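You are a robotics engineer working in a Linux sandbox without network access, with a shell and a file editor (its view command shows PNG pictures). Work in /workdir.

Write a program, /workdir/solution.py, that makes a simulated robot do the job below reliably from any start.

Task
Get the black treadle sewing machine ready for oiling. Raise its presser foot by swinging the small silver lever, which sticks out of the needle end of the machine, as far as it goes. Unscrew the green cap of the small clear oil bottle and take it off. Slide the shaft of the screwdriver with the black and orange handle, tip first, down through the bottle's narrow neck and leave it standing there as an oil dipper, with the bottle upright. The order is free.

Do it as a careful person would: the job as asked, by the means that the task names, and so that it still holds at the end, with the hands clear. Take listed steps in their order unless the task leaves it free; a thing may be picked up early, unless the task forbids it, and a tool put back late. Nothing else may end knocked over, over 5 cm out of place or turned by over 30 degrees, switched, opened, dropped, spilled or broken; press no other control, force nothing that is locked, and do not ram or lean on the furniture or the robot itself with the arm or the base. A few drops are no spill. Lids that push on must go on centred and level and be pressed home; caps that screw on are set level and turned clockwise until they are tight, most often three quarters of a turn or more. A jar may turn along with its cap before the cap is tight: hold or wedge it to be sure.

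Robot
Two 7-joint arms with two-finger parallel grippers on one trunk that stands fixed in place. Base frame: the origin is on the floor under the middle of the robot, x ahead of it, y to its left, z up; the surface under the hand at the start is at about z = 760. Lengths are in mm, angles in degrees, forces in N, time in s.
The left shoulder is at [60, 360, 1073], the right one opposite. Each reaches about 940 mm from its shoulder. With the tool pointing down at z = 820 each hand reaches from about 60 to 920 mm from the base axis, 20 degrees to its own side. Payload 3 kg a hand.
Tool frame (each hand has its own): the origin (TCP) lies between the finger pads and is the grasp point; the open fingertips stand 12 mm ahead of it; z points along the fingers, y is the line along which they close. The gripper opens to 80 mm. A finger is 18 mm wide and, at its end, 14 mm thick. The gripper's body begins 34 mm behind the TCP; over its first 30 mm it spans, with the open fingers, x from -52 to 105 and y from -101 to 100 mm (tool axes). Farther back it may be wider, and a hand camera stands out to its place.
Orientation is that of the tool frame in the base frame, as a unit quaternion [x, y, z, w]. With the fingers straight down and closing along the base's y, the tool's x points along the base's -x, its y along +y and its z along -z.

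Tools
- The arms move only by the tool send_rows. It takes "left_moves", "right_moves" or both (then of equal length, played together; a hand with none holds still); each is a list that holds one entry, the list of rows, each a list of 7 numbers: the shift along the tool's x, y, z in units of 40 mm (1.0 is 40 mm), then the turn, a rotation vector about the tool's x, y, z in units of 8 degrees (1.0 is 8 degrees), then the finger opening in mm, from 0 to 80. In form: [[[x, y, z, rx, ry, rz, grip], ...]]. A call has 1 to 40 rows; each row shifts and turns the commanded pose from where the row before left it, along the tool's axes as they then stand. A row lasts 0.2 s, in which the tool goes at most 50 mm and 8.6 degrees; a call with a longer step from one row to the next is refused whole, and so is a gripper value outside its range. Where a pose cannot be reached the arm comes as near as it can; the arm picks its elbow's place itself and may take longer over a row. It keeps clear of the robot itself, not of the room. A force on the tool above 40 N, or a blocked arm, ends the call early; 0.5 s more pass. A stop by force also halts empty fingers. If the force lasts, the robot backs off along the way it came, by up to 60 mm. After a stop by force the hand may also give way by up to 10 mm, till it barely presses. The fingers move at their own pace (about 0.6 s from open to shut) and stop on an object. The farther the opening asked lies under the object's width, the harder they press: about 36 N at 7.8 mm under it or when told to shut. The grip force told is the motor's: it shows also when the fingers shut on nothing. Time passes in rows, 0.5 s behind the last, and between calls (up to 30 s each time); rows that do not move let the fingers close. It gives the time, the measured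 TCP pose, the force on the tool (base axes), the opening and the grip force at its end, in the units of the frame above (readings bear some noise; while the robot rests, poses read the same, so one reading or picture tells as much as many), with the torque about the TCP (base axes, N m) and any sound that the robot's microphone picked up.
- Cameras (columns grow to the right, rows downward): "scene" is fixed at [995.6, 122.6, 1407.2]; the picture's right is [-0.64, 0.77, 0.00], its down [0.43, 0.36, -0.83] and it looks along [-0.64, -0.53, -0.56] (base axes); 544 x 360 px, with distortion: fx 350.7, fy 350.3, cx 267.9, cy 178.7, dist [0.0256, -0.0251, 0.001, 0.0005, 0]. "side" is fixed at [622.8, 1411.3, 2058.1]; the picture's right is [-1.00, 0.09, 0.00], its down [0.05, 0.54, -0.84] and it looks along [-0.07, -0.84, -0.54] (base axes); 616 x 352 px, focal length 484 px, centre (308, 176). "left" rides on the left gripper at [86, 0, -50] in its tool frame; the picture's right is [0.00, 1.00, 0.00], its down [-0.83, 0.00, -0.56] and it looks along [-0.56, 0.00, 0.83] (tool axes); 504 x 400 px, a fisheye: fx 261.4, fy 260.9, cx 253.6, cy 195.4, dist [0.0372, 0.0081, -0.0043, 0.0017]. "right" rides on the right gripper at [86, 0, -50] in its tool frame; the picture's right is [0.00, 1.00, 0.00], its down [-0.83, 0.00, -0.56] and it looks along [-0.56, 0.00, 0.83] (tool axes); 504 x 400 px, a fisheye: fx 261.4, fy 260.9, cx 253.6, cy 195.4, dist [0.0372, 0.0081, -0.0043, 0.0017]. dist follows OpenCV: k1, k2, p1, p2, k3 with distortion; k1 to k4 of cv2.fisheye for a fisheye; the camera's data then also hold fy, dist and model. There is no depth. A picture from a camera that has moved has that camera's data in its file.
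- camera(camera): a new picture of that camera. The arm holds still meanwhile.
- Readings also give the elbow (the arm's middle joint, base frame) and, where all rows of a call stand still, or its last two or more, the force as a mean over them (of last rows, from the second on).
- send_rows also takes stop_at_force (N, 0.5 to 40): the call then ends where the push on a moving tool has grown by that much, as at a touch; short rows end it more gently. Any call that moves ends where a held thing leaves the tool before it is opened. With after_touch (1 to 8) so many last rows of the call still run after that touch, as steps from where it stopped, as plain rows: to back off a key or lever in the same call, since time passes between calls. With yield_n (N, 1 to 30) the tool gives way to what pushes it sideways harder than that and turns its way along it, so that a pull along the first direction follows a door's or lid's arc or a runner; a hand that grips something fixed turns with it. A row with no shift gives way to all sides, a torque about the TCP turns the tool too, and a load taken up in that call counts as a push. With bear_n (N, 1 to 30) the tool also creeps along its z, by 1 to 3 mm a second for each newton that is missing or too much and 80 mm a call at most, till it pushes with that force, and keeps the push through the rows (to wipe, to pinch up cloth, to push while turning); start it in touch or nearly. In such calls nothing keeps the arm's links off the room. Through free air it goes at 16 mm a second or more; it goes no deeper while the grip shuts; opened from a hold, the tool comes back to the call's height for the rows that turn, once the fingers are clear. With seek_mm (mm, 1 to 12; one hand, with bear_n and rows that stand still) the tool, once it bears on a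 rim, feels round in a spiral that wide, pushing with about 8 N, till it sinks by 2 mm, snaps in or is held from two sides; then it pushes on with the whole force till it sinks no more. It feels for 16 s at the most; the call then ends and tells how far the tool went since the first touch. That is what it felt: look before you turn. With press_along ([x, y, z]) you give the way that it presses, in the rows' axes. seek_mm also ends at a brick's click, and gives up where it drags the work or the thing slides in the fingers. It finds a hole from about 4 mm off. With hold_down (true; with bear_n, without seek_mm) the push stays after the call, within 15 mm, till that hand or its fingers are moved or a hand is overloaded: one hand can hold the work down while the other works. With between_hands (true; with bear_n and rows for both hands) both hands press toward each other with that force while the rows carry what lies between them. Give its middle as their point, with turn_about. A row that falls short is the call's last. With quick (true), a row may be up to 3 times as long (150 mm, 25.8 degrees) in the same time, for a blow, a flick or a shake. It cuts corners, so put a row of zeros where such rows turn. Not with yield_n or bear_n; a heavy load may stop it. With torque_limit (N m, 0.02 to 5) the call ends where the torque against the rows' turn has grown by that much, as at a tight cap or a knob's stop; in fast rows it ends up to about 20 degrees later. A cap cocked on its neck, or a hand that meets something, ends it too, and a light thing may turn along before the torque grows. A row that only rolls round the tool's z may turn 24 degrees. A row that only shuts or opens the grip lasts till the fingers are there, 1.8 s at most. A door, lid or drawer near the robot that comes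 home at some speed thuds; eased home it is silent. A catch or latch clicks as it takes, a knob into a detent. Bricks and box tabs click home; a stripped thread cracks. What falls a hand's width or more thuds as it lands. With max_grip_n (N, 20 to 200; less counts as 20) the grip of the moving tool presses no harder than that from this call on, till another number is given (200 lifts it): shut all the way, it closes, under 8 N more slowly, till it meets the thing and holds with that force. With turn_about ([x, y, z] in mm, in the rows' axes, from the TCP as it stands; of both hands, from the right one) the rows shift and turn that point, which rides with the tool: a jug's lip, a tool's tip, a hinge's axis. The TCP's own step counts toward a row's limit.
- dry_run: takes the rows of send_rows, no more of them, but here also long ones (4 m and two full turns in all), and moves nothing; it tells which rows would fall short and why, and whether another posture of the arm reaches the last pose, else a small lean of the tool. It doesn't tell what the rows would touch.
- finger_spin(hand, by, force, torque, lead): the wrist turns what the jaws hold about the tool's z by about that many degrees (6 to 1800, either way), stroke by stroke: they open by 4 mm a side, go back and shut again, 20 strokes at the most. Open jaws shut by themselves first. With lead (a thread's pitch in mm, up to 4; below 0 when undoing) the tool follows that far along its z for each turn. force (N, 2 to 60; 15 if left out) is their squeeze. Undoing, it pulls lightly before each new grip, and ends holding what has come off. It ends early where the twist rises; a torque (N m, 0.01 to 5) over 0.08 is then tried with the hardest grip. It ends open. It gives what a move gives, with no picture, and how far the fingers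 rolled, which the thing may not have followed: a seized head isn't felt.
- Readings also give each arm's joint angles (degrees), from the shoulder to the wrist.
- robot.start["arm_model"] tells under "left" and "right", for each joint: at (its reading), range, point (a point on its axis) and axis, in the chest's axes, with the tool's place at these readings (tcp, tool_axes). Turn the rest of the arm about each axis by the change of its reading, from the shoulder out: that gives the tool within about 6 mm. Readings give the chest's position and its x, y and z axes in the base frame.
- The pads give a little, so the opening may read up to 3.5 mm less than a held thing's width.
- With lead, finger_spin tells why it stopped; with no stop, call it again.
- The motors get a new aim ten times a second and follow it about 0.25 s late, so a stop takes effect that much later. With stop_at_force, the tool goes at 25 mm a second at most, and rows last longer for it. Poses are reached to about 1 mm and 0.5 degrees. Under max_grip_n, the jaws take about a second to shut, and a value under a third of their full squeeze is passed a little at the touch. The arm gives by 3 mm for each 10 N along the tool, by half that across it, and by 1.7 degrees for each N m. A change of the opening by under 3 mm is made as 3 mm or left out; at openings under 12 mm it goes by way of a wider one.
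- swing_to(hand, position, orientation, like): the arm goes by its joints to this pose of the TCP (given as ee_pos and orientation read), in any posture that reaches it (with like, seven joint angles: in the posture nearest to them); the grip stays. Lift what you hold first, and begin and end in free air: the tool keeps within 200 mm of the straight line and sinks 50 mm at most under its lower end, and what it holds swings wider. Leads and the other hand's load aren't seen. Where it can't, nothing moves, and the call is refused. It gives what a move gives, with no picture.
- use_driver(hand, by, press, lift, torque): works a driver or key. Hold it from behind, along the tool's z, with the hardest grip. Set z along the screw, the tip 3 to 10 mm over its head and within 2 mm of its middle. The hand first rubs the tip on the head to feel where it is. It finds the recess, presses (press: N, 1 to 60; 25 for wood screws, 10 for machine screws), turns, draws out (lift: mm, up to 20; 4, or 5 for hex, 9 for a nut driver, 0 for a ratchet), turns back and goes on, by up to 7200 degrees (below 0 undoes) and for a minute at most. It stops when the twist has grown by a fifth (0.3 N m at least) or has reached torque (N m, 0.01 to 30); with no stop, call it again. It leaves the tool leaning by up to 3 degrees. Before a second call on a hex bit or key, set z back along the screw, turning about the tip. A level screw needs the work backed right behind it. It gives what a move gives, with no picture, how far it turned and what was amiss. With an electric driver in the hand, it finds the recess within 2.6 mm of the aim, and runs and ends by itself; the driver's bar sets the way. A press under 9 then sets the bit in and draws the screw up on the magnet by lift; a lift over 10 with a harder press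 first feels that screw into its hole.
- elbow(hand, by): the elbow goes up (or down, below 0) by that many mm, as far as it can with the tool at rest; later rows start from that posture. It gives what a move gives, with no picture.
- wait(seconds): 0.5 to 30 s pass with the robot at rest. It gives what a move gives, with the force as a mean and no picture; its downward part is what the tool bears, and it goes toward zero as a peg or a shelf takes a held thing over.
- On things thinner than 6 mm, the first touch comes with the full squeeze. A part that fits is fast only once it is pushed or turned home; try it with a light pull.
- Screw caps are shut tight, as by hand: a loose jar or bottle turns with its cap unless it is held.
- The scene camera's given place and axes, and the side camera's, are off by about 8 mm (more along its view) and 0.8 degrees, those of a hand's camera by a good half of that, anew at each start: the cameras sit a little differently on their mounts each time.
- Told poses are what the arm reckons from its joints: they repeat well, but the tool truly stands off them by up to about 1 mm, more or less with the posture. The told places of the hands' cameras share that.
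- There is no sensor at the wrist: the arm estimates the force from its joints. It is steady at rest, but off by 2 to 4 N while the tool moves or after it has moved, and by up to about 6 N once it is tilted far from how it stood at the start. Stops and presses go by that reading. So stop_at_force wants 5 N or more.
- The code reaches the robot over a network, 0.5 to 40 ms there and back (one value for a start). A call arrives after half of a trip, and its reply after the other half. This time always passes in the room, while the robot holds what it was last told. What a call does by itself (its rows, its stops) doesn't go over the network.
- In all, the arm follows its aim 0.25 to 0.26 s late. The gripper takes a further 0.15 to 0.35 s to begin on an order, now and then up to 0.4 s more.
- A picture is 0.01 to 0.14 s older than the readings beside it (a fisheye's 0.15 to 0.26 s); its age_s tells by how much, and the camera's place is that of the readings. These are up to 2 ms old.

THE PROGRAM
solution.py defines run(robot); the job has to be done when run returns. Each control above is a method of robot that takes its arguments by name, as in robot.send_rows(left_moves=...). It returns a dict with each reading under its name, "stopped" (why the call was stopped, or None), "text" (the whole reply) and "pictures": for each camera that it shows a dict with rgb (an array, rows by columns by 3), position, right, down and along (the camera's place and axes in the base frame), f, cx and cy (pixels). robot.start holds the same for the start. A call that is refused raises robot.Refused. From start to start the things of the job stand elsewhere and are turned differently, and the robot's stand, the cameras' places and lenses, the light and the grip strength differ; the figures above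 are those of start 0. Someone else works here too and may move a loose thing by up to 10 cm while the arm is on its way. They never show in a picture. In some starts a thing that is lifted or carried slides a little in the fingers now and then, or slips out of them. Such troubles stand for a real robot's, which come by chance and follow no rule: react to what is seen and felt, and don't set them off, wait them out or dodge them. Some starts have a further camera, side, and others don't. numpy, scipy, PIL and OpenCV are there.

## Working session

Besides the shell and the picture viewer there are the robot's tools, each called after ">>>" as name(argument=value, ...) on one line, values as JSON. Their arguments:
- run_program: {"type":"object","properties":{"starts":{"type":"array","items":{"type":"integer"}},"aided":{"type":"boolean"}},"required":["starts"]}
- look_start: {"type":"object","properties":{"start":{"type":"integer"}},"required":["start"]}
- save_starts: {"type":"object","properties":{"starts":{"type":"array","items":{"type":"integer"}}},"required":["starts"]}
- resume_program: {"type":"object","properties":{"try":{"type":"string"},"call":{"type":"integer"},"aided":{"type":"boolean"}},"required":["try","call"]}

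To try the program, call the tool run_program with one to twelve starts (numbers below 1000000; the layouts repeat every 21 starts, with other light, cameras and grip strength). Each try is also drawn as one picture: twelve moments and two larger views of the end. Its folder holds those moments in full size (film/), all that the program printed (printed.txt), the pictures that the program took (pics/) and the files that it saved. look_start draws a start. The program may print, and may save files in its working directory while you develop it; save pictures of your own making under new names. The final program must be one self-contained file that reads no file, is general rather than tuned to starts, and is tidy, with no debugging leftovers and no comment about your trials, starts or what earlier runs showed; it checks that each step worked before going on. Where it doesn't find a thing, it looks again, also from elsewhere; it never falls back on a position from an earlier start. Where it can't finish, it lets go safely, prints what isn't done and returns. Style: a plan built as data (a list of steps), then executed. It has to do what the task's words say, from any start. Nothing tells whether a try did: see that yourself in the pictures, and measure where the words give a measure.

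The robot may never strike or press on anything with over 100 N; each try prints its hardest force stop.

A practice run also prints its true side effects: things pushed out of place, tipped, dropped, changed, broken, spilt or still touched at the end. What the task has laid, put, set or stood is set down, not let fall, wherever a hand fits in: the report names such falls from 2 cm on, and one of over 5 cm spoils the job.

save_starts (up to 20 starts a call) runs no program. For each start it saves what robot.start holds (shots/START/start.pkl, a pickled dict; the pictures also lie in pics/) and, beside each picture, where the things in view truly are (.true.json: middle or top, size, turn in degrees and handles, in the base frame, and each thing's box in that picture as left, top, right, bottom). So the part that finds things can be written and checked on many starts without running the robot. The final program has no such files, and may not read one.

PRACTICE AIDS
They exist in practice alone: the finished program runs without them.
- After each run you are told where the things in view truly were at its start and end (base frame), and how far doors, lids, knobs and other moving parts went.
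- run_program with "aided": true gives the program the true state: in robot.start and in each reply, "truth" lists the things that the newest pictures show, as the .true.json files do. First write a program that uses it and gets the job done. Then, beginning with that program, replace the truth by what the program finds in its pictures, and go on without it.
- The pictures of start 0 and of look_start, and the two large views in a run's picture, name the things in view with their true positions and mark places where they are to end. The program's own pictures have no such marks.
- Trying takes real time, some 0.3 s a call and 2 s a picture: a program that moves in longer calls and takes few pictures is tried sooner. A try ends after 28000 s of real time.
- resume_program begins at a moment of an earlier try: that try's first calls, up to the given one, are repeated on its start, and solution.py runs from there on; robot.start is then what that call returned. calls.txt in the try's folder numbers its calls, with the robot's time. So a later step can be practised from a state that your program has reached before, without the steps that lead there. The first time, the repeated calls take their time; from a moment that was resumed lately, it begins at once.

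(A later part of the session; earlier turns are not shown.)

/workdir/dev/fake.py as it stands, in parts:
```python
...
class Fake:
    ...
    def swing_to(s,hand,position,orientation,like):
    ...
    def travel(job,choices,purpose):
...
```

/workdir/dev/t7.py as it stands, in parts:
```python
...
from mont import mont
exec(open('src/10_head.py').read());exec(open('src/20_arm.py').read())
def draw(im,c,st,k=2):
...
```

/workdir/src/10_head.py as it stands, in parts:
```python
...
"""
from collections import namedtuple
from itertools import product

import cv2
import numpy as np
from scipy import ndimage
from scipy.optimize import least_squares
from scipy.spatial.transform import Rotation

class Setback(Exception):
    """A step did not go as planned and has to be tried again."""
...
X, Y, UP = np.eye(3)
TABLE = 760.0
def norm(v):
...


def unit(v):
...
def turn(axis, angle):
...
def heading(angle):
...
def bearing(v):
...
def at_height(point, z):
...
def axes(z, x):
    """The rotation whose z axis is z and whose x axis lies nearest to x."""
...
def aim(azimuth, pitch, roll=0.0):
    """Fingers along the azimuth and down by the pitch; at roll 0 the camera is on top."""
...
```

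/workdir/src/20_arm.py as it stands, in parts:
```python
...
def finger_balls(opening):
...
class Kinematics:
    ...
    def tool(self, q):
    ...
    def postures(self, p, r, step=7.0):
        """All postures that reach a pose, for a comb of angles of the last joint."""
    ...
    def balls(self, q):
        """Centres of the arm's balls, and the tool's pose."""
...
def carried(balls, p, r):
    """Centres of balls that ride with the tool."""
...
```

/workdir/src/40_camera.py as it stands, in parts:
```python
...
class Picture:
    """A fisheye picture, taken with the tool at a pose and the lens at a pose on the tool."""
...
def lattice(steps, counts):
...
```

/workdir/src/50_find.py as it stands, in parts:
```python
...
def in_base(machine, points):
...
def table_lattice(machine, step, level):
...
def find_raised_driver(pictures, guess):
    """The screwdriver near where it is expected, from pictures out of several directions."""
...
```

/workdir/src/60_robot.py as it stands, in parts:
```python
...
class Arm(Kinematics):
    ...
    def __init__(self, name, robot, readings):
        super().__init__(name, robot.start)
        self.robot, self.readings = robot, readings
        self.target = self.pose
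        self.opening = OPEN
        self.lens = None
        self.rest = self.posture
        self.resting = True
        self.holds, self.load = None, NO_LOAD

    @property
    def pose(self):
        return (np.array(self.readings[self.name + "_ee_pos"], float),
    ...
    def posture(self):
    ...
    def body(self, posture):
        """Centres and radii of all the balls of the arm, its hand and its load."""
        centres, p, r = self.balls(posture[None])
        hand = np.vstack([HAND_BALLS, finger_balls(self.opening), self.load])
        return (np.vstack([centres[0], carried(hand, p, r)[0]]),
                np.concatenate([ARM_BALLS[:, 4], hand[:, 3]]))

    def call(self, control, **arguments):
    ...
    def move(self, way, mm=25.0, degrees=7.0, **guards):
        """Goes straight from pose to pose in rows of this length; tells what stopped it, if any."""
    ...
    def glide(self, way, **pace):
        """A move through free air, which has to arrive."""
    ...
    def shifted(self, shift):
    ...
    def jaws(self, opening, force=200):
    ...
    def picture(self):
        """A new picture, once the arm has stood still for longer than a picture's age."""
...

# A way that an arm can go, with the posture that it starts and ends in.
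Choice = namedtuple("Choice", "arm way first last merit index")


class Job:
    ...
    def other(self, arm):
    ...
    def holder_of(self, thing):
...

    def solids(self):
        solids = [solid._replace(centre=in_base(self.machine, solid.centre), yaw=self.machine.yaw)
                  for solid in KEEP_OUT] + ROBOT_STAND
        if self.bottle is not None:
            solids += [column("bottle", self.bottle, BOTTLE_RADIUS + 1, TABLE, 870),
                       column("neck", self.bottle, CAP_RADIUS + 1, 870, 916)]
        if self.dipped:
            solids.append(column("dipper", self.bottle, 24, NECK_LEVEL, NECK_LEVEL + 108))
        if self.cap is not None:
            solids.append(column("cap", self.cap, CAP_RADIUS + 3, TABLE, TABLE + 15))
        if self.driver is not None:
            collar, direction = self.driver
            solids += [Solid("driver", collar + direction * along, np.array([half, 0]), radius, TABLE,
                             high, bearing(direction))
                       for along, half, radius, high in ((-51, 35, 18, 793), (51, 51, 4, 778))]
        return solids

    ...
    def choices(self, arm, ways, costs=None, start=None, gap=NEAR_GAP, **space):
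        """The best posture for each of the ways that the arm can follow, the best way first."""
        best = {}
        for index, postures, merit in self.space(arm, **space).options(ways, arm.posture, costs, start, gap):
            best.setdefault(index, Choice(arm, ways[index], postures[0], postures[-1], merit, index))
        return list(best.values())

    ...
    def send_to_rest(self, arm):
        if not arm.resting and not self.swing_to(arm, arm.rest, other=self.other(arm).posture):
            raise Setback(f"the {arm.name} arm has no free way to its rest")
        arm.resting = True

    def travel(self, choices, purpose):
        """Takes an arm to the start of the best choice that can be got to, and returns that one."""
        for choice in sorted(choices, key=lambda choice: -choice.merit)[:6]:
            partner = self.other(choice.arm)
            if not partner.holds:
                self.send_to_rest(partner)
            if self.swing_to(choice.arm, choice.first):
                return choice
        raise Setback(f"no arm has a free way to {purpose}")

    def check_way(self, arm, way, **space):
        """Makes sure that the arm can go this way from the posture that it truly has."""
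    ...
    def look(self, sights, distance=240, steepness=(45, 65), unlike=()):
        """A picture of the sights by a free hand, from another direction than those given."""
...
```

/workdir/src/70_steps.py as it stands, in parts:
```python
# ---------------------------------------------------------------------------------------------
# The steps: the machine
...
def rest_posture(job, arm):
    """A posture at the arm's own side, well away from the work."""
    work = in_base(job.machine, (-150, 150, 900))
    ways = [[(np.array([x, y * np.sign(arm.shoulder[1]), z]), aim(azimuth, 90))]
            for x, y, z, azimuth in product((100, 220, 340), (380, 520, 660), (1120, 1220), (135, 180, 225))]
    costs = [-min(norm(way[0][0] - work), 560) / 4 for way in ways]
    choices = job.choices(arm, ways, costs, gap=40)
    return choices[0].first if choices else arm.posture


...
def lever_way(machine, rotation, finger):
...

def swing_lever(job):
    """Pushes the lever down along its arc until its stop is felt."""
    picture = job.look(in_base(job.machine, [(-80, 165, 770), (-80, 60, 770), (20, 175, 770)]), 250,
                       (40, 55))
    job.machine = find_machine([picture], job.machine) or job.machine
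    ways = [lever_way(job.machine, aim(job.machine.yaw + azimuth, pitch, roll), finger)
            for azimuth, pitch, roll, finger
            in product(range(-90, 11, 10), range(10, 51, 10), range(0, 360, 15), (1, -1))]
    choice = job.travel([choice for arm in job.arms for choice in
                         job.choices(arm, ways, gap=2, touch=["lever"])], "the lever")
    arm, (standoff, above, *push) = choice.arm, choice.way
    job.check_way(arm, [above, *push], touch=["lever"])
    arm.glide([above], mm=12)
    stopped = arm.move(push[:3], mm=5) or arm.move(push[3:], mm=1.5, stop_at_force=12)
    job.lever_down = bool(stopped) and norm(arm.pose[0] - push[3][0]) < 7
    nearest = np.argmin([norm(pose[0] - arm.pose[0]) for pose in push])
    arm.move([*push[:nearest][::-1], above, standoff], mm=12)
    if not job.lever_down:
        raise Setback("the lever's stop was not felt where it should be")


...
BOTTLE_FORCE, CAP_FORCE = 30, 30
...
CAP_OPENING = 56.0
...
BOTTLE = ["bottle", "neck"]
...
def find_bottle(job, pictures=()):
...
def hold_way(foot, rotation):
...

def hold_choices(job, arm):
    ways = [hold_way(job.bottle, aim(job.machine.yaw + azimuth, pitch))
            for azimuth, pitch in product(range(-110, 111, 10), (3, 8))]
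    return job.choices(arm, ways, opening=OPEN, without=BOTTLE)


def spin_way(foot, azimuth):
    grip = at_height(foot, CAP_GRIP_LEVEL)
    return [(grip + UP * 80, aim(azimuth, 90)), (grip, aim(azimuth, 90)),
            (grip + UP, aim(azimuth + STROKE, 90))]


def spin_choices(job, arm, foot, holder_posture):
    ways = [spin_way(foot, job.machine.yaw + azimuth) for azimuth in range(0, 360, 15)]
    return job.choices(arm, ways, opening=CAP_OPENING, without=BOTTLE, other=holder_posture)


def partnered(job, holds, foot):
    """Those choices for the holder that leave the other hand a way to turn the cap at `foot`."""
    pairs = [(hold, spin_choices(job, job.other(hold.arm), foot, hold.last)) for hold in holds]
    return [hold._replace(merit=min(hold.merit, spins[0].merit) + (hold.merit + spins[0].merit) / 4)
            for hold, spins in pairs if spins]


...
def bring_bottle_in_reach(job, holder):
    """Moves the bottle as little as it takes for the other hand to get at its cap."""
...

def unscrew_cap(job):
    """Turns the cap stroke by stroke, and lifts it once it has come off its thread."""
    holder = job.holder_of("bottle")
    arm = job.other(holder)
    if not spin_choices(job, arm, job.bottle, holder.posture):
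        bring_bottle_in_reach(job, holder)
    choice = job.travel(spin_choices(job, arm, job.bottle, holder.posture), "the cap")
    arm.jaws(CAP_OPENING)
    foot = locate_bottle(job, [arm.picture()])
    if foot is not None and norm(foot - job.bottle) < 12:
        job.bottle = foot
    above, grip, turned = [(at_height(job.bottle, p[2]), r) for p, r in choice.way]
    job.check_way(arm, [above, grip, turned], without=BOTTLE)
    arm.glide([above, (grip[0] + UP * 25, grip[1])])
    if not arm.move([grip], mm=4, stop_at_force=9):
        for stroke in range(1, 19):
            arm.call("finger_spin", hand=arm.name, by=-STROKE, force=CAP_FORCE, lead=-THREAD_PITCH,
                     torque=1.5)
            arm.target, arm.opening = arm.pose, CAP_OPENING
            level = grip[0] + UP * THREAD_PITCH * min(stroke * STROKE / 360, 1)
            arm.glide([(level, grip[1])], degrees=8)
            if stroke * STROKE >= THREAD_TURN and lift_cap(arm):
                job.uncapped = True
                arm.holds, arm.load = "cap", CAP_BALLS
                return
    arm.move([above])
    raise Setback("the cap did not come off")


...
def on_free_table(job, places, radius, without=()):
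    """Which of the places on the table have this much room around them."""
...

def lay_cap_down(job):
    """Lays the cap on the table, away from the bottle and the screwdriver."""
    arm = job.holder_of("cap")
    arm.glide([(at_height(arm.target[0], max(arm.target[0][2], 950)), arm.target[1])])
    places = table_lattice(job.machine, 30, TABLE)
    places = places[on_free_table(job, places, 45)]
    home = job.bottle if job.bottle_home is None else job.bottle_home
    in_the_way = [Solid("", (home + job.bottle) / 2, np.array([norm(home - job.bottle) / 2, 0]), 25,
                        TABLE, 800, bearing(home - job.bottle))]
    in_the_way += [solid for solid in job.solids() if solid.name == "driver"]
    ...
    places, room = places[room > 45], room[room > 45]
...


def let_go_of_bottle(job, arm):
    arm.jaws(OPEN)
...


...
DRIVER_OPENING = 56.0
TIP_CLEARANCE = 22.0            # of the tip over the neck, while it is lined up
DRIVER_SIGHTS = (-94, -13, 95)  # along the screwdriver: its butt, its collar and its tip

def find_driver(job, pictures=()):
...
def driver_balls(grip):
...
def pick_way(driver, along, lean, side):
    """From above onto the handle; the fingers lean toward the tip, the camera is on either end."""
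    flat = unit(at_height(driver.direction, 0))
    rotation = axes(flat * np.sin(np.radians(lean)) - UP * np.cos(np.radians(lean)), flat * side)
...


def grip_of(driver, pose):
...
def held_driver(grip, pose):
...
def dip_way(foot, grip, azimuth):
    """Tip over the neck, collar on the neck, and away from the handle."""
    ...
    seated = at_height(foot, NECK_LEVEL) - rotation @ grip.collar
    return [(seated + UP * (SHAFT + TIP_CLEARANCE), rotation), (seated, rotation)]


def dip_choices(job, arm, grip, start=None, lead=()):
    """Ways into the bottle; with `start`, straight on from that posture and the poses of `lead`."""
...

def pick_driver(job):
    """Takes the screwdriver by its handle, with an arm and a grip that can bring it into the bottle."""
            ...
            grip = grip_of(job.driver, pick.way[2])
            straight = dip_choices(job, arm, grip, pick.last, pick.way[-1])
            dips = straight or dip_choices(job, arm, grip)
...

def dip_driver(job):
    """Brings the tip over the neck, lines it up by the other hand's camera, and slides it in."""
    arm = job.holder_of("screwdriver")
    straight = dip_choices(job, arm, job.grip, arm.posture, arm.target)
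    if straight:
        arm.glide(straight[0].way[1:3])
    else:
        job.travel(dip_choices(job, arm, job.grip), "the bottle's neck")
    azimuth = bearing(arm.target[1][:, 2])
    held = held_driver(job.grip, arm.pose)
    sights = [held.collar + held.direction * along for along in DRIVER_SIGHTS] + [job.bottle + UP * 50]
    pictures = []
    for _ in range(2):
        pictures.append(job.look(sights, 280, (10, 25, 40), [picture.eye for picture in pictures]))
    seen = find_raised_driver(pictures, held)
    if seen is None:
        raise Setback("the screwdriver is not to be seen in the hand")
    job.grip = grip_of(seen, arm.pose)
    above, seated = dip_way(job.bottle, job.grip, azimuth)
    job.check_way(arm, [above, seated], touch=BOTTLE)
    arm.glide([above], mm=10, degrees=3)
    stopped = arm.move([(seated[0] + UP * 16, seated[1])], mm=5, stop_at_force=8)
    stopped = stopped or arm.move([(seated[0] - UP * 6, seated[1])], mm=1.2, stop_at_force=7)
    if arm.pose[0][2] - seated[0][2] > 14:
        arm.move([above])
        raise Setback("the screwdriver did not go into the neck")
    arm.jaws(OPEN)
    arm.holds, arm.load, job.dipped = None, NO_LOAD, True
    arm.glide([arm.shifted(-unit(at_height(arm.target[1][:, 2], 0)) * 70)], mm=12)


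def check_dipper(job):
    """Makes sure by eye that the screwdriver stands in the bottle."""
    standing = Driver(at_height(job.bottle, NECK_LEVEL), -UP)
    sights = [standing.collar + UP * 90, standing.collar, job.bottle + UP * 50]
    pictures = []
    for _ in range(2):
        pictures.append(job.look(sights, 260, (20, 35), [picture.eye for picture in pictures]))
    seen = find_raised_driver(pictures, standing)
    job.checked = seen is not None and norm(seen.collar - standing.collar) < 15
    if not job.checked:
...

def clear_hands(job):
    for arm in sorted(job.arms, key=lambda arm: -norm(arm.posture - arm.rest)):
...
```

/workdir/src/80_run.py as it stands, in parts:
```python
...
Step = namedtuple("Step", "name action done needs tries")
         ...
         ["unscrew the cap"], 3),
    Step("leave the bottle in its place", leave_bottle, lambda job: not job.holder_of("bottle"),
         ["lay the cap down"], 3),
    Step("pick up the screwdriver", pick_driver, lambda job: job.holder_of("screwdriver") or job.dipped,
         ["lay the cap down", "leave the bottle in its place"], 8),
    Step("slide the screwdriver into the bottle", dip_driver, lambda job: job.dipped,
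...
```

```bash
cd /workdir; python3 - <<'E'
s=open('src/10_head.py').read()
s=s.replace("from collections import namedtuple\n","from collections import namedtuple\nfrom copy import copy\n").replace("from scipy import ndimage\nfrom scipy.optimize import least_squares\n","")
open('src/10_head.py','w').write(s)

s=open('src/60_robot.py').read()
s=s.replace('''        self.holds, self.load = None, NO_LOAD

    @property''','''        self.holds, self.load = None, NO_LOAD
        self.claims = []                # postures ahead, which the other arm has to leave free

    @property''')
s=s.replace('''        centres, p, r = self.balls(posture[None])
        hand = np.vstack([HAND_BALLS, finger_balls(self.opening), self.load])
        return (np.vstack([centres[0], carried(hand, p, r)[0]]),
                np.concatenate([ARM_BALLS[:, 4], hand[:, 3]]))
''','''        centres, p, r = self.balls(np.array([posture, *self.claims]))
        hand = np.vstack([HAND_BALLS, finger_balls(self.opening), self.load])
        return (np.concatenate([centres, carried(hand, p, r)], 1).reshape(-1, 3),
                np.tile(np.concatenate([ARM_BALLS[:, 4], hand[:, 3]]), len(p)))
''')
s=s.replace('''# A way that an arm can go, with the posture that it starts and ends in.
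Choice = namedtuple("Choice", "arm way first last merit index")
''','''# A way that an arm can go, its postures from end to end, and which of the offered ways it is.
Choice = namedtuple("Choice", "arm way postures merit index")
''')
s=s.replace("Choice(arm, ways[index], postures[0], postures[-1], merit, index)","Choice(arm, ways[index], postures, merit, index)").replace("choice.first","choice.postures[0]")
s=s.replace('''    def solids(self):''','''    def supposing(self, **places):
        """The job as it would be with things in other places."""
        job = copy(self)
        vars(job).update(places)
        return job

    def solids(self):''')
s=s.replace('''        if not arm.resting and not self.swing_to(arm, arm.rest, other=self.other(arm).posture):
            raise Setback(f"the {arm.name} arm has no free way to its rest")
        arm.resting = True
''','''        """Takes the arm to its rest; if the other one is idle and in the way, that goes first."""
        partner = self.other(arm)
        if not arm.resting and not self.swing_to(arm, arm.rest, other=partner.posture):
            if partner.holds or partner.resting or not self.swing_to(partner, partner.rest, other=arm.posture):
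                raise Setback(f"the {arm.name} arm has no free way to its rest")
            partner.resting = True
            self.send_to_rest(arm)
        arm.resting = True
''')
open('src/60_robot.py','w').write(s)

s=open('src/70_steps.py').read()
s=s.replace("choices[0].first","choices[0].postures[0]").replace("hold.last","hold.postures[-1]").replace("pick.last","pick.postures[-1]")
s=s.replace('''def swing_lever(job):''','''def lever_choices(job):
    ways = [lever_way(job.machine, aim(job.machine.yaw + azimuth, pitch, roll), finger)
            for azimuth, pitch, roll, finger
            in product(range(-90, 11, 10), range(10, 51, 10), range(0, 360, 15), (1, -1))]
    return [choice for arm in job.arms for choice in job.choices(arm, ways, gap=2, touch=["lever"])]


def swing_lever(job):''')
a=s.index('    ways = [lever_way',s.index('def swing_lever'));b=s.index('    arm, (standoff')
s=s[:a]+'''    choices = lever_choices(job)
    if not choices:
        make_room(job, lever_choices)
    choice = job.travel(choices or lever_choices(job), "the lever")
'''+s[b:]
a=s.index('def hold_choices');b=s.index('def spin_way')
s=s[:a]+'''def hold_choices(job):
    ways = [hold_way(job.bottle, aim(job.machine.yaw + azimuth, pitch))
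            for azimuth, pitch in product(range(-110, 111, 10), (3, 8))]
    return [choice for arm in job.arms for choice in job.choices(arm, ways, opening=OPEN, without=BOTTLE)]


'''+s[b:]
a=s.index('def spin_choices');b=s.index('def unscrew_cap')
s=s[:a]+'''def spin_choices(job, arm, holder_posture):
    ways = [spin_way(job.bottle, job.machine.yaw + azimuth) for azimuth in range(0, 360, 15)]
    return job.choices(arm, ways, opening=CAP_OPENING, without=BOTTLE, other=holder_posture)


def partnered_holds(job):
    """The ways to hold the bottle that leave the other hand a way to turn the cap."""
    pairs = [(hold, spin_choices(job, job.other(hold.arm), hold.postures[-1])) for hold in hold_choices(job)]
    return [hold._replace(merit=min(hold.merit, spins[0].merit) + (hold.merit + spins[0].merit) / 4)
            for hold, spins in pairs if spins]


def grasp_bottle(job, choices):
    """Takes the bottle by its body, after a last look at it; returns the arm."""
    choice = job.travel(choices, "the bottle")
    arm, rotation, expected = choice.arm, choice.way[0][1], job.bottle
    arm.jaws(OPEN)
    find_bottle(job, [arm.picture()])
    if norm(job.bottle - expected) > 15 or norm(arm.pose[0] - choice.way[0][0]) > 5:
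        raise Setback("the bottle is not where it was")
    way = hold_way(job.bottle, rotation)
    job.check_way(arm, way, without=BOTTLE)
    arm.glide(way[:2])
    if not arm.move(way[2:], mm=5, stop_at_force=9):
        arm.jaws(0, BOTTLE_FORCE)
        if abs(arm.width - 2 * BOTTLE_RADIUS) < 5:
            arm.holds = "bottle"
            return arm
    arm.jaws(OPEN)
    arm.move(way[1::-1])
    raise Setback("the bottle did not come between the fingers")


def let_go_of_bottle(job, arm):
    arm.jaws(OPEN)
    arm.holds = None
    arm.glide(hold_way(job.bottle, arm.target[1])[1::-1], mm=15)


def carry_way(foot, goal, rotation):
    """From the grip on the bottle just above the table to the goal, and away from there."""
    start, end = hold_way(foot, rotation), hold_way(goal, rotation)
    return [start[2], *((grip[2][0] + UP * 12, rotation) for grip in (start, end)), *end[::-1]]


def carrying_holds(job, holds, goal):
    """Those ways to hold the bottle from which it can be carried to the goal."""
    kept = []
    for hold in holds:
        p, r = hold.way[-1]
        load = np.array([[*(at_height(job.bottle, z) - p) @ r, 27] for z in (790, 830, 885)])
        carries = job.choices(hold.arm, [carry_way(job.bottle, goal, r)], start=hold.postures[-1],
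                              opening=OPEN, load=load, without=BOTTLE, touch=["table"])
        kept += [hold._replace(merit=min(hold.merit, carry.merit)) for carry in carries]
    return kept


def carry_bottle(job, holds, goal):
    arm = grasp_bottle(job, holds)
    grip, *over, down = carry_way(job.bottle, goal, arm.target[1])[:4]
    if not arm.move(over, mm=10):
        arm.move([down], mm=3)
    kept = abs(arm.width - 2 * BOTTLE_RADIUS) < 5 and norm(arm.pose[0] - down[0]) < 5
    job.bottle = goal + at_height(arm.pose[0] - down[0], 0)
    let_go_of_bottle(job, arm)
    if not kept:
        raise Setback("the bottle did not stay in the hand")


def make_room(job, choices_of):
    """Stands the bottle at the nearest place where there are good choices for the work at hand."""
    places = table_lattice(job.machine, 35, TABLE)
    places = places[on_free_table(job, places, 40, BOTTLE) & (norm(places - job.bottle) > 25)]
    holds = hold_choices(job)
    for place in places[np.argsort(norm(places - job.bottle))][:40]:
        carrying = carrying_holds(job, holds, place)
        if carrying and any(choice.merit > 40 for choice in choices_of(job.supposing(bottle=place))):
            home = job.bottle if job.bottle_home is None else job.bottle_home
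            carry_bottle(job, carrying, place)
            job.bottle_home = home
            return
    raise Setback("there is no better place for the bottle")


def hold_bottle(job):
    """Holds the bottle so that the other hand can get at the cap."""
    holds = partnered_holds(job)
    if not holds:
        make_room(job, partnered_holds)
    grasp_bottle(job, holds or partnered_holds(job))


'''+s[b:]
s=s.replace('''    if not spin_choices(job, arm, job.bottle, holder.posture):
        bring_bottle_in_reach(job, holder)
    choice = job.travel(spin_choices(job, arm, job.bottle, holder.posture), "the cap")
''','''    choice = job.travel(spin_choices(job, arm, holder.posture), "the cap")
''')
a=s.index('def let_go_of_bottle',s.index('def lay_cap_down'));b=s.index('# ------',a)
s=s[:a]+'''def release_bottle(job):
    arm = job.holder_of("bottle")
    job.send_to_rest(job.other(arm))
    let_go_of_bottle(job, arm)


def return_bottle(job):
    carry_bottle(job, carrying_holds(job, hold_choices(job), job.bottle_home), job.bottle_home)
    job.bottle_home = None


'''+s[b:]
a=s.index('def pick_driver');b=s.index('def dip_driver')
s=s[:a]+'''def pick_choices(job, grips):
    ways = [pick_way(job.driver, *grip) for grip in grips]
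    costs = [abs(along + 56) / 3 + abs(lean - 5) / 3 for along, lean, side in grips]
    return [pick for arm in job.arms for pick in job.choices(
        arm, ways, costs, opening=DRIVER_OPENING, touch=["table", "bed"], without=["driver"])[:10]]


def dipping_picks(job):
    """The ways to take the screwdriver with which it can be brought into the bottle."""
    picks = []
    for pick in pick_choices(job, HANDLE_GRIPS):
        grip = grip_of(job.driver, pick.way[2])
        straight = dip_choices(job, pick.arm, grip, pick.postures[-1], pick.way[-1])
        dips = straight or dip_choices(job, pick.arm, grip)
        if dips:
            picks.append(pick._replace(merit=min(pick.merit, dips[0].merit) + 20 * bool(straight)))
    return picks


def grasp_driver(job, choices, grips):
    """Closes the fingers on the screwdriver, after a last look at it; returns the arm."""
    choice = job.travel(choices, "the screwdriver")
    arm, expected = choice.arm, job.driver
    arm.jaws(OPEN)
    find_driver(job, [arm.picture()])
    if (norm(job.driver.collar - expected.collar) > 20 or job.driver.direction @ expected.direction < 0.98
            or norm(arm.pose[0] - choice.way[0][0]) > 5):
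        raise Setback("the screwdriver is not where it was")
    way = pick_way(job.driver, *grips[choice.index])
    arm.opening = DRIVER_OPENING
    job.check_way(arm, way, touch=["table", "bed"], without=["driver"])
    arm.glide(way[:2])
    arm.move(way[2:3], mm=5, stop_at_force=9)
    arm.jaws(0)
    if abs(arm.width - 29) > 7:
        arm.jaws(DRIVER_OPENING)
        arm.move(way[:1])
        raise Setback("the screwdriver did not come between the fingers")
    return arm


def shift_way(grip_pose, shift):
    p, r = grip_pose
    return [(p + step, r) for step in (0, UP * 8, shift + UP * 8, shift, shift - r[:, 2] * 80)]


def shift_driver(job):
    """Lays the screwdriver at the nearest place from which it can be taken into the bottle."""
    grips = HANDLE_GRIPS + COLLAR_GRIPS
    picks = pick_choices(job, grips)
    shifts = lattice((35, 35, 0), (5, 5, 0))
    for shift in shifts[np.argsort(norm(shifts))][1:]:
        there = job.driver._replace(collar=job.driver.collar + shift)
        handle = np.array([at_height(there.collar + there.direction * along, TABLE) for along in (-85, -50, 0)])
        if not on_free_table(job, handle, 24, ["driver"]).all():
            continue
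        able = [pick for pick in picks if job.choices(
            pick.arm, [shift_way(pick.way[2], shift)], opening=DRIVER_OPENING, touch=["table", "bed"],
            load=driver_balls(grip_of(job.driver, pick.way[2])), without=["driver"],
            start=pick.postures[norm(pick.arm.tool(pick.postures)[0] - pick.way[2][0]).argmin()])]
        if able and any(pick.merit > 40 for pick in dipping_picks(job.supposing(driver=there))):
            arm = grasp_driver(job, able, grips)
            *carry, away = shift_way(arm.target, shift)[1:]
            arm.move(carry, mm=10)
            arm.jaws(DRIVER_OPENING)
            job.driver = job.driver._replace(collar=job.driver.collar + shift)
            arm.glide([away])
            return
    raise Setback("there is no better place for the screwdriver")


def pick_driver(job):
    """Takes the screwdriver by its handle, with an arm and a grip that can bring it into the bottle."""
    picks = dipping_picks(job)
    if not picks:
        shift_driver(job)
    arm = grasp_driver(job, picks or dipping_picks(job), HANDLE_GRIPS)
    job.grip, job.driver = grip_of(job.driver, arm.pose), None
    arm.holds, arm.load = "screwdriver", driver_balls(job.grip)
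    arm.glide([arm.shifted(UP * 30 - arm.target[1][:, 2] * 30)], mm=10)


'''+s[b:]
s=s.replace('''DRIVER_SIGHTS =''','''# Grips: where along the screwdriver, how the fingers lean toward the tip, which end the camera is on.
HANDLE_GRIPS = list(product((-62, -50, -38), range(-30, 31, 10), (1, -1)))
COLLAR_GRIPS = list(product((-14,), range(-40, 31, 10), (1, -1)))
DRIVER_SIGHTS =''')
s=s.replace('''    """From above onto the handle; the fingers lean toward the tip, the camera is on either end."""
''','''    """From above onto the handle, and up again."""
''')
s=s.replace('''    return [(seated + UP * (SHAFT + TIP_CLEARANCE), rotation), (seated, rotation)]
''','''    return [(p, rotation) for p in (seated + UP * (SHAFT + TIP_CLEARANCE), seated,
                                    seated - unit(at_height(rotation[:, 2], 0)) * 70)]
''')
a=s.index('def dip_driver');b=s.index('def clear_hands')
s=s[:a]+'''def dip_driver(job):
    """Brings the tip over the neck, lines it up by the other hand's camera, and slides it in."""
    arm = job.holder_of("screwdriver")
    job.send_to_rest(job.other(arm))
    straight = dip_choices(job, arm, job.grip, arm.posture, arm.target)
    choice = straight[0] if straight else job.travel(dip_choices(job, arm, job.grip), "the bottle's neck")
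    arm.glide(choice.way[-4:-2])
    azimuth = bearing(arm.target[1] @ axes(job.grip.direction, UP)[:, 0])
    held = held_driver(job.grip, arm.pose)
    sights = [held.collar + held.direction * along for along in DRIVER_SIGHTS] + [job.bottle + UP * 50]
    pictures, arm.claims = [], list(choice.postures[-8::2])
    try:
        for _ in range(2):
            pictures.append(job.look(sights, 280, (10, 25, 40), [picture.eye for picture in pictures]))
    finally:
        arm.claims = []
    seen = find_raised_driver(pictures, held)
    if seen is None:
        raise Setback("the screwdriver is not to be seen in the hand")
    job.grip = grip_of(seen, arm.pose)
    above, seated, away = dip_way(job.bottle, job.grip, azimuth)
    job.check_way(arm, [above, seated, away], touch=BOTTLE)
    arm.glide([above], mm=10, degrees=3)
    stopped = arm.move([(seated[0] + UP * 12, seated[1])], mm=5, stop_at_force=8)
    stopped = stopped or arm.move([(seated[0] - UP * 6, seated[1])], mm=1.2, stop_at_force=7)
    if arm.pose[0][2] - seated[0][2] > 14:
        arm.move([above])
        raise Setback("the screwdriver did not go into the neck")
    arm.jaws(OPEN)
    arm.holds, arm.load, job.dipped = None, NO_LOAD, True
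    arm.glide([away], mm=12)


def check_dipper(job):
    """Makes sure by eye that the screwdriver stands in the bottle."""
    standing = Driver(at_height(job.bottle, NECK_LEVEL), -UP)
    seen = find_raised_driver([arm.picture() for arm in job.arms], standing)
    job.checked = seen is not None and norm(seen.collar - standing.collar) < 15
    if not job.checked:
        raise Setback("the screwdriver does not stand in the bottle")


'''+s[b:]
open('src/70_steps.py','w').write(s)

s=open('src/80_run.py').read()
s=s.replace('''    Step("leave the bottle in its place", leave_bottle, lambda job: not job.holder_of("bottle"),
         ["lay the cap down"], 3),
''','''    Step("let go of the bottle", release_bottle, lambda job: not job.holder_of("bottle"),
         ["lay the cap down"], 3),
    Step("leave the bottle in its place", return_bottle, lambda job: job.bottle_home is None,
         ["lay the cap down", "let go of the bottle"], 5),
''').replace('["lay the cap down", "leave the bottle in its place"]','["lay the cap down", "let go of the bottle"]')
open('src/80_run.py','w').write(s)
E
cat > dev/fk.sh <<'E'
export OMP_NUM_THREADS=1 OPENBLAS_NUM_THREADS=1; cd /workdir
printf '%s\n' "$@" | xargs -P2 -I{} sh -c 'python3 dev/fake.py {} > /tmp/fk{} 2>&1'
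for n in "$@"; do grep -v 'ready for oiling' /tmp/fk$n | uniq -c | sed 's/^ *1 //' | tail -8; done
E
sh dev/fk.sh $(seq 0 20)
```

```text
0 lever:r72/335 bottl:l70/16 cap:r55/4 screw:r84/10 calls 102 pics 8 deg 1358 t 12
1 lever:l54/20 bottl:r72/15 cap:l68/2 screw:l62/1 calls 95 pics 8 deg 1121 t 7
2 lever:r72/361 bottl:l82/15 cap:r68/2 screw:r88/15 calls 97 pics 8 deg 1227 t 10
slide the screwdriver into the bottle: no arm has a free way to a good view
3 lever:r18/6 bottl:r80/27 cap:l58/2 screw:l81/19 calls 99 pics 8 deg 1318 t 15
4 lever:r65/563 bottl:l63/8 cap:r53/3 screw:l85/18 calls 94 pics 8 deg 1199 t 11
5 lever:l62/404 bottl:r86/23 cap:l62/3 screw:l91/20 calls 94 pics 8 deg 1315 t 15
      2 slide the screwdriver into the bottle: no arm has a free way to a good view
6 lever:r67/528 bottl:r57/13 bottl:l77/13 cap:r64/4 bottl:r51/12 screw:r81/5 calls 132 pics 10 deg 1536 t 38
7 lever:r66/980 bottl:l65/4 cap:r56/2 ace f:r38/3 screw:r92/20 calls 107 pics 8 deg 1514 t 25
8 lever:r67/820 bottl:l84/15 cap:r63/4 screw:r90/15 calls 110 pics 8 deg 1505 t 22
9 lever:l64/361 bottl:r89/20 cap:l60/4 screw:l52/6 screw:l72/3 calls 106 pics 9 deg 1247 t 13
      6 slide the screwdriver into the bottle: no arm has a free way to a good view
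Not done: slide the screwdriver into the bottle; check the dipper
10 lever:r55/72 bottl:l76/12 cap:r67/2 screw:l75/11 calls 78 pics 4 deg 864 t 7
11 lever:l63/966 bottl:r56/11 bottl:l82/9 cap:r63/4 bottl:r55/10 screw:r90/18 calls 128 pics 10 deg 1675 t 19
      6 slide the screwdriver into the bottle: no arm has a free way to a good view
Not done: slide the screwdriver into the bottle; check the dipper
12 lever:r72/442 bottl:l75/16 cap:r59/4 screw:r44/9 screw:r78/4 calls 90 pics 5 deg 952 t 11
      8 pick up the screwdriver: there is no better place for the screwdriver
Not done: pick up the screwdriver; slide the screwdriver into the bottle; check the dipper
13 lever:r40/32 bottl:r89/46 cap:l63/2 calls 58 pics 3 deg 635 t 10
14 lever:r64/988 bottl:l79/9 cap:r58/1 screw:l81/20 calls 95 pics 8 deg 1188 t 17
15 lever:r66/734 bottl:l68/13 cap:r47/2 ace f:r45/11 screw:l89/10 calls 99 pics 8 deg 1215 t 16
16 lever:r63/618 bottl:l84/18 cap:r68/2 screw:r41/1 bottl:r53/1 calls 109 pics 8 deg 1577 t 12
17 lever:l68/154 bottl:r77/12 cap:l68/1 screw:l85/9 calls 91 pics 8 deg 1043 t 8
18 lever:r64/741 bottl:l63/5 cap:r63/1 screw:r82/20 calls 104 pics 8 deg 1578 t 24
19 lever:r58/209 bottl:r65/4 cap:l55/3 screw:l91/20 calls 94 pics 8 deg 1179 t 11
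20 lever:l68/409 bottl:r94/37 cap:l69/2 screw:l90/6 calls 90 pics 8 deg 1054 t 12
```

```bash
cd /workdir; cat > dev/hook.py <<'E'


# ======== development hook ========
import pickle, time
np.set_printoptions(precision=1, suppress=True, linewidth=200)
USE_TRUTH = __TRUTH__
TRUTH, SHOTS, FINDS = {}, [], []
SHORT = {'hair oil bottle': 'B', 'hair oil cap': 'C', 'cross screwdriver': 'D', 'treadle machine foot lever': 'L'}
def _truth(reply):
    for t in reply.get('truth') or []:
        k = SHORT.get(t['name'])
        if k:
            old = TRUTH.get(k); TRUTH[k] = t
            if old is None or norm(np.subtract(old['centre'], t['centre'])) > 1.5 or old.get('tilt') != t.get('tilt'):
                print('      truth', k, t['centre'], 'yaw', t.get('yaw'), 'tilt', t.get('tilt'), t.get('now', ''), t.get('handles', '') if k == 'D' else '')
_call = Arm.call
N = [0]
def call(self, control, **a):
    reply = _call(self, control, **a); N[0] += 1
    g = {k: v for k, v in a.items() if k in ('stop_at_force', 'by')}
    rows = a.get(self.name + '_moves')
    extra = ' | '.join(l for l in reply['text'].split('\n') if 'sound' in l.lower() or 'heard' in l.lower())
    if control != 'wait':
        print(N[0], f"{reply['clock']:.1f}", self.name[0], control, len(rows[0]) if rows else '', g or '', self.pose[0], 'w', self.width, 'F', reply[self.name + '_wrist_force'],
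              'dq %.0f' % np.abs(self.posture - a['like']).max() if 'like' in a else '', reply['stopped'] or '', extra)
    _truth(reply)
    return reply
Arm.call = call
_init = Picture.__init__
def init(self, data, pose, lens):
    _init(self, data, pose, lens); self.saved = dict(data=dict(data), pose=pose, lens=lens, truth=dict(TRUTH), call=N[0])
Picture.__init__ = init
def true_driver():
    D = TRUTH['D']; c = np.array(D['centre'], float); d = unit(c - D['handles'][0])
    return Driver(c, d) if D['tilt'] > 8 else Driver(at_height(c, c[2] - 1.5), unit(heading(D['yaw']) - UP * DRIVER_SLOPE))
def true_machine():
    L = TRUTH['L']; a = L['axis']; yaw = float(np.round(np.degrees(np.arctan2(a[0], -a[1]))))
    return Machine(at_height(np.array(L['pivot']) - turn(UP, yaw) @ [25, 153, 874], 0), yaw)
def wrap_finder(name, true, err):
    f = globals()[name]
    def g(pictures, *a, **k):
        t0 = time.time(); r = f(pictures, *a, **k)
        try: t = true()
        except KeyError: t = None
        FINDS.append(dict(name=name, pictures=[p.saved for p in pictures], args=[tuple(x) if isinstance(x, tuple) else x for x in a], found=tuple(r) if isinstance(r, tuple) else r, truth=dict(TRUTH)))
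        print('   >', name, len(pictures), None if r is None else ('err', *err(r, t)) if t is not None else r)
        return t if USE_TRUTH and t is not None else r
    globals()[name] = g
wrap_finder('find_machine', true_machine, lambda r, t: (((in_base(r, [25, 153, 0]) - in_base(t, [25, 153, 0])) @ turn(UP, t.yaw))[:2], round(float(r.yaw - t.yaw), 1)))
wrap_finder('find_cap', lambda: np.array(TRUTH['C']['centre']) - UP * 7, lambda r, t: (r - t,))
wrap_finder('find_oil', lambda: at_height(TRUTH['B']['centre'], TABLE), lambda r, t: (r - t,))
for _n in ('find_lying_driver', 'find_raised_driver'):
    wrap_finder(_n, true_driver, lambda r, t: (r.collar - t.collar, 'tip', r.collar + r.direction * 102 - t.collar - t.direction * 102))
def _named(step):
    def action(job):
        print('==', step.name); step.action(job)
    return step._replace(action=action)
PLAN = [_named(step) for step in PLAN]
_run = run
def run(robot):
    _truth(robot.start)
    try: _run(robot)
    finally: pickle.dump(FINDS, open('finds.pkl', 'wb'))
E
cat > dev/build.sh <<'E'
cd /workdir; cat src/*.py > solution.py
[ -n "$1" ] && sed "s/__TRUTH__/$1/" dev/hook.py >> solution.py
python3 -c "import ast;ast.parse(open('solution.py').read())"; wc -l solution.py
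E
sh dev/build.sh True
```

```text
1541 solution.py
```

>>> run_program(starts=[2,8], aided=true)

```text
start 2: the program crashed; ended at 13 s after 6 calls; force stops 0; side effects: none; picture: runs/011_start2/film.png
truly, at the start (base frame, mm): treadle machine foot lever middle [815.0, -148.0, 885.0], turned to 0.0 degrees (shut 0.0, open 50.0); hair oil bottle middle [666.0, -186.0, 835.0], turned 40.0 degrees; cross screwdriver middle [726.0, 14.0, 775.0], turned 89.0 degrees; thread cop middle [654.0, -446.0, 921.0], turned -90.0 degrees; thread cop middle [609.0, -468.0, 921.0], turned -90.0 degrees; hair oil cap middle [666.0, -186.0, 908.0], turned 40.0 degrees; thread cop middle [650.0, -496.0, 921.0], turned -90.0 degrees; thread cop middle [610.0, -463.0, 876.0], turned -90.0 degrees; thread cop middle [658.0, -448.0, 876.0], turned -90.0 degrees; tall plastic jar middle [638.0, -470.0, 887.0], turned -90.0 degrees; thread cop middle [646.0, -498.0, 876.0], turned -90.0 degrees; thread cop middle [611.0, -459.0, 831.0], turned -90.0 degrees; thread cop middle [661.0, -452.0, 831.0], turned -90.0 degrees; thread cop middle [642.0, -498.0, 831.0], turned -90.0 degrees; treadle machine hand wheel middle [845.0, -501.0, 919.0], turned to 0.0 degrees (shut 0.0, open 360.0); treadle machine needle bar middle [830.0, -185.0, 881.0], slid to 0.0 (shut 0.0, open 28.0)
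truly, at the end (base frame, mm): treadle machine foot lever middle [815.0, -148.0, 885.0], turned to 0.0 degrees (shut 0.0, open 50.0); hair oil bottle middle [666.0, -186.0, 835.0], turned 40.0 degrees; cross screwdriver middle [726.0, 14.0, 775.0], turned 89.0 degrees; hair oil cap middle [666.0, -186.0, 908.0], turned 40.0 degrees; treadle machine needle bar middle [830.0, -185.0, 881.0], slid to 0.0 (shut 0.0, open 28.0); treadle machine presser foot middle [845.0, -185.0, 798.0], slid to 0.0 (shut 0.0, open 12.0); rag ball middle [933.0, -70.0, 799.0], turned -90.0 degrees; bobbin middle [770.0, -315.0, 771.0], turned -90.0 degrees; wooden box lid middle [980.0, -290.0, 865.0], turned -90.0 degrees; wooden box middle [980.0, -290.0, 810.0], turned -90.0 degrees; treadle machine stitch dial middle [802.0, -425.0, 839.0], turned to 0.0 degrees (shut 0.0, open 140.0); thread cop middle [654.0, -446.0, 921.0], turned -90.0 degrees; thread cop middle [658.0, -448.0, 876.0], turned -90.0 degrees; tied bundle middle [834.0, 217.0, 798.0], turned -90.0 degrees; thread cop middle [661.0, -452.0, 831.0], turned -90.0 degrees; thread cop middle [663.0, -455.0, 786.0], turned -90.0 degrees
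truly, parts that move: treadle machine foot lever turns from 0 (shut) to 50 (open) degrees: 0 at the start, 0 to 0 on the way, 0 at the end; treadle machine hand wheel turns from 0 (shut) to 360 (open) degrees: 0 at the start, 0 to 0 on the way, 0 at the end; treadle machine needle bar slides from 0 (shut) to 28 (open) mm: 0 at the start, 0 to 0 on the way, 0 at the end; treadle machine stitch dial turns from 0 (shut) to 140 (open) degrees: 0 at the start, 0 to 0 on the way, 0 at the end; treadle machine presser foot slides from 0 (shut) to 12 (open) mm: 0 at the start, 0 to 0 on the way, 0 at the end
      truth L [815.0, -148.0, 885.0] yaw None tilt None 0.0 
      truth B [666.0, -186.0, 835.0] yaw 40.0 tilt 0  
      truth D [726.0, 14.0, 775.0] yaw 89.0 tilt 0  [[725.0, -43.0, 775.0]]
      truth C [666.0, -186.0, 908.0] yaw 40.0 tilt 0  
== find the sewing machine
   > find_machine 2 ('err', array([-1.9,  9.7]), 0.1)
   > find_cap 2 ('err', array([ 0.2, -1.5,  0. ]))
   > find_lying_driver 2 ('err', array([-0.1,  2.5, -0.5]), 'tip', array([ 0.8,  2.5, -0.5]))
== raise the presser foot
1 5.5 l swing_to   [ 519.1  473.1 1208.3] w 79.9 F [-0.9, 0.1, -0.2] dq 2  
2 7.5 l swing_to   [ 339.9  659.9 1219.7] w 79.9 F [0.4, 1.2, -1.0] dq 4  
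3 9.8 r swing_to   [ 674.4 -238.3 1059.3] w 79.9 F [-1.4, -1.2, -1.0] dq 0  
4 12.0 r swing_to   [ 716.5 -100.2  901.4] w 79.9 F [-2.2, -2.2, -1.4] dq 0  
Traceback (most recent call last):
  File "solution.py", line 1540, in run
    try: _run(robot)
         ~~~~^^^^^^^
  File "solution.py", line 1474, in run
    step.action(job)
    ~~~~~~~~~~~^^^^^
  File "solution.py", line 1534, in action
    print('==', step.name); step.action(job)
                            ~~~~~~~~~~~^^^^^
  File "solution.py", line 992, in swing_lever
    picture = job.look(in_base(job.machine, [(-80, 165, 770), (-80, 60, 770), (20, 175, 770)]), 250,
  File "solution.py", line 910, in look
    return self.travel(choices, "a good view").arm.picture()
           ~~~~~~~~~~~~~~~~~~~~~~~~~~~~~~~~~~~~~~~~~~~~~~~^^
  File "solution.py", line 774, in picture
    data = self.call("camera", camera=self.name)["pictures"][self.name]
           ~~~~~~~~~^^^^^^^^^^^^^^^^^^^^^^^^^^^^
  File "solution.py", line 1502, in call
    print(N[0], f"{reply['clock']:.1f}", self.name[0], control, len(rows[0]) if rows else '', g or '', self.pose[0], 'w', self.width, 'F', reply[self.name + '_wrist_force'],
                   ~~~~~^^^^^^^^^
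KeyError: 'clock'

start 8: the program crashed; ended at 13 s after 7 calls; force stops 0; side effects: none; picture: runs/011_start8/film.png
truly, at the start (base frame, mm): treadle machine foot lever middle [815.0, -148.0, 885.0], turned to 0.0 degrees (shut 0.0, open 50.0); hair oil bottle middle [612.0, -285.0, 835.0], turned -30.0 degrees; cross screwdriver middle [650.0, -29.0, 775.0], turned 109.0 degrees; hair oil cap middle [612.0, -285.0, 908.0], turned -30.0 degrees; thread cop middle [609.0, -468.0, 921.0], turned -90.0 degrees; thread cop middle [654.0, -446.0, 921.0], turned -90.0 degrees; thread cop middle [651.0, -496.0, 921.0], turned -90.0 degrees; thread cop middle [610.0, -463.0, 876.0], turned -90.0 degrees; thread cop middle [658.0, -448.0, 876.0], turned -90.0 degrees; tall plastic jar middle [638.0, -470.0, 887.0], turned -90.0 degrees; thread cop middle [647.0, -497.0, 876.0], turned -90.0 degrees; thread cop middle [611.0, -459.0, 831.0], turned -90.0 degrees; thread cop middle [661.0, -452.0, 831.0], turned -90.0 degrees; thread cop middle [642.0, -498.0, 831.0], turned -90.0 degrees; thread cop middle [613.0, -455.0, 786.0], turned -90.0 degrees; thread cop middle [663.0, -455.0, 786.0], turned -90.0 degrees
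truly, at the end (base frame, mm): treadle machine foot lever middle [815.0, -148.0, 885.0], turned to 0.0 degrees (shut 0.0, open 50.0); hair oil bottle middle [612.0, -285.0, 835.0], turned -30.0 degrees; cross screwdriver middle [650.0, -29.0, 775.0], turned 109.0 degrees; treadle machine needle bar middle [830.0, -185.0, 881.0], slid to 0.0 (shut 0.0, open 28.0); hair oil cap middle [612.0, -285.0, 908.0], turned -30.0 degrees; treadle machine presser foot middle [845.0, -185.0, 798.0], slid to 0.0 (shut 0.0, open 12.0); bobbin middle [770.0, -315.0, 771.0], turned -90.0 degrees; thread cop middle [654.0, -446.0, 921.0], turned -90.0 degrees; thread cop middle [658.0, -448.0, 876.0], turned -90.0 degrees; rag ball middle [933.0, -70.0, 799.0], turned -90.0 degrees; treadle machine stitch dial middle [802.0, -425.0, 839.0], turned to 0.0 degrees (shut 0.0, open 140.0); thread cop middle [661.0, -452.0, 831.0], turned -90.0 degrees; thread cop middle [610.0, -463.0, 876.0], turned -90.0 degrees; tall plastic jar middle [638.0, -470.0, 887.0], turned -90.0 degrees; thread cop middle [611.0, -459.0, 831.0], turned -90.0 degrees; thread cop middle [609.0, -468.0, 921.0], turned -90.0 degrees
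truly, parts that move: treadle machine foot lever turns from 0 (shut) to 50 (open) degrees: 0 at the start, 0 to 0 on the way, 0 at the end; treadle machine needle bar slides from 0 (shut) to 28 (open) mm: 0 at the start, 0 to 0 on the way, 0 at the end; treadle machine stitch dial turns from 0 (shut) to 140 (open) degrees: 0 at the start, 0 to 0 on the way, 0 at the end; treadle machine presser foot slides from 0 (shut) to 12 (open) mm: 0 at the start, 0 to 0 on the way, 0 at the end
      truth L [815.0, -148.0, 885.0] yaw None tilt None 0.0 
      truth B [612.0, -285.0, 835.0] yaw -30.0 tilt 0  
      truth D [650.0, -29.0, 775.0] yaw 109.0 tilt 0  [[668.0, -82.0, 775.0]]
      truth C [612.0, -285.0, 908.0] yaw -30.0 tilt 0  
== find the sewing machine
   > find_machine 2 ('err', array([-6.9, 10.3]), 0.6)
   > find_cap 2 ('err', array([-1.2, -0.8,  0. ]))
   > find_lying_driver 2 ('err', array([-3.7, -0.2, -0.5]), 'tip', array([-4.9, -0.6, -0.5]))
== raise the presser foot
1 5.0 l swing_to   [ 520.4  314.2 1233.3] w 80.0 F [-1.0, -1.3, 1.1] dq 0  
2 6.8 l swing_to   [ 467.1  513.2 1230. ] w 80.0 F [-0.2, -0.3, 0.1] dq 0  
3 8.5 l swing_to   [ 339.6  660.3 1220.2] w 80.0 F [-1.5, -1.3, 1.5] dq 3  
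4 10.0 r swing_to   [ 612.2 -274.7 1061.9] w 80.0 F [0.4, 1.8, -0.8] dq 3  
5 12.3 r swing_to   [ 693.2 -172.4  906. ] w 80.0 F [0.5, 1.4, -0.4] dq 0  
Traceback (most recent call last):
  File "solution.py", line 1540, in run
    try: _run(robot)
         ~~~~^^^^^^^
  File "solution.py", line 1474, in run
    step.action(job)
    ~~~~~~~~~~~^^^^^
  File "solution.py", line 1534, in action
    print('==', step.name); step.action(job)
                            ~~~~~~~~~~~^^^^^
  File "solution.py", line 992, in swing_lever
    picture = job.look(in_base(job.machine, [(-80, 165, 770), (-80, 60, 770), (20, 175, 770)]), 250,
  File "solution.py", line 910, in look
    return self.travel(choices, "a good view").arm.picture()
           ~~~~~~~~~~~~~~~~~~~~~~~~~~~~~~~~~~~~~~~~~~~~~~~^^
  File "solution.py", line 774, in picture
    data = self.call("camera", camera=self.name)["pictures"][self.name]
           ~~~~~~~~~^^^^^^^^^^^^^^^^^^^^^^^^^^^^
  File "solution.py", line 1502, in call
    print(N[0], f"{reply['clock']:.1f}", self.name[0], control, len(rows[0]) if rows else '', g or '', self.pose[0], 'w', self.width, 'F', reply[self.name + '_wrist_force'],
                   ~~~~~^^^^^^^^^
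KeyError: 'clock'
```

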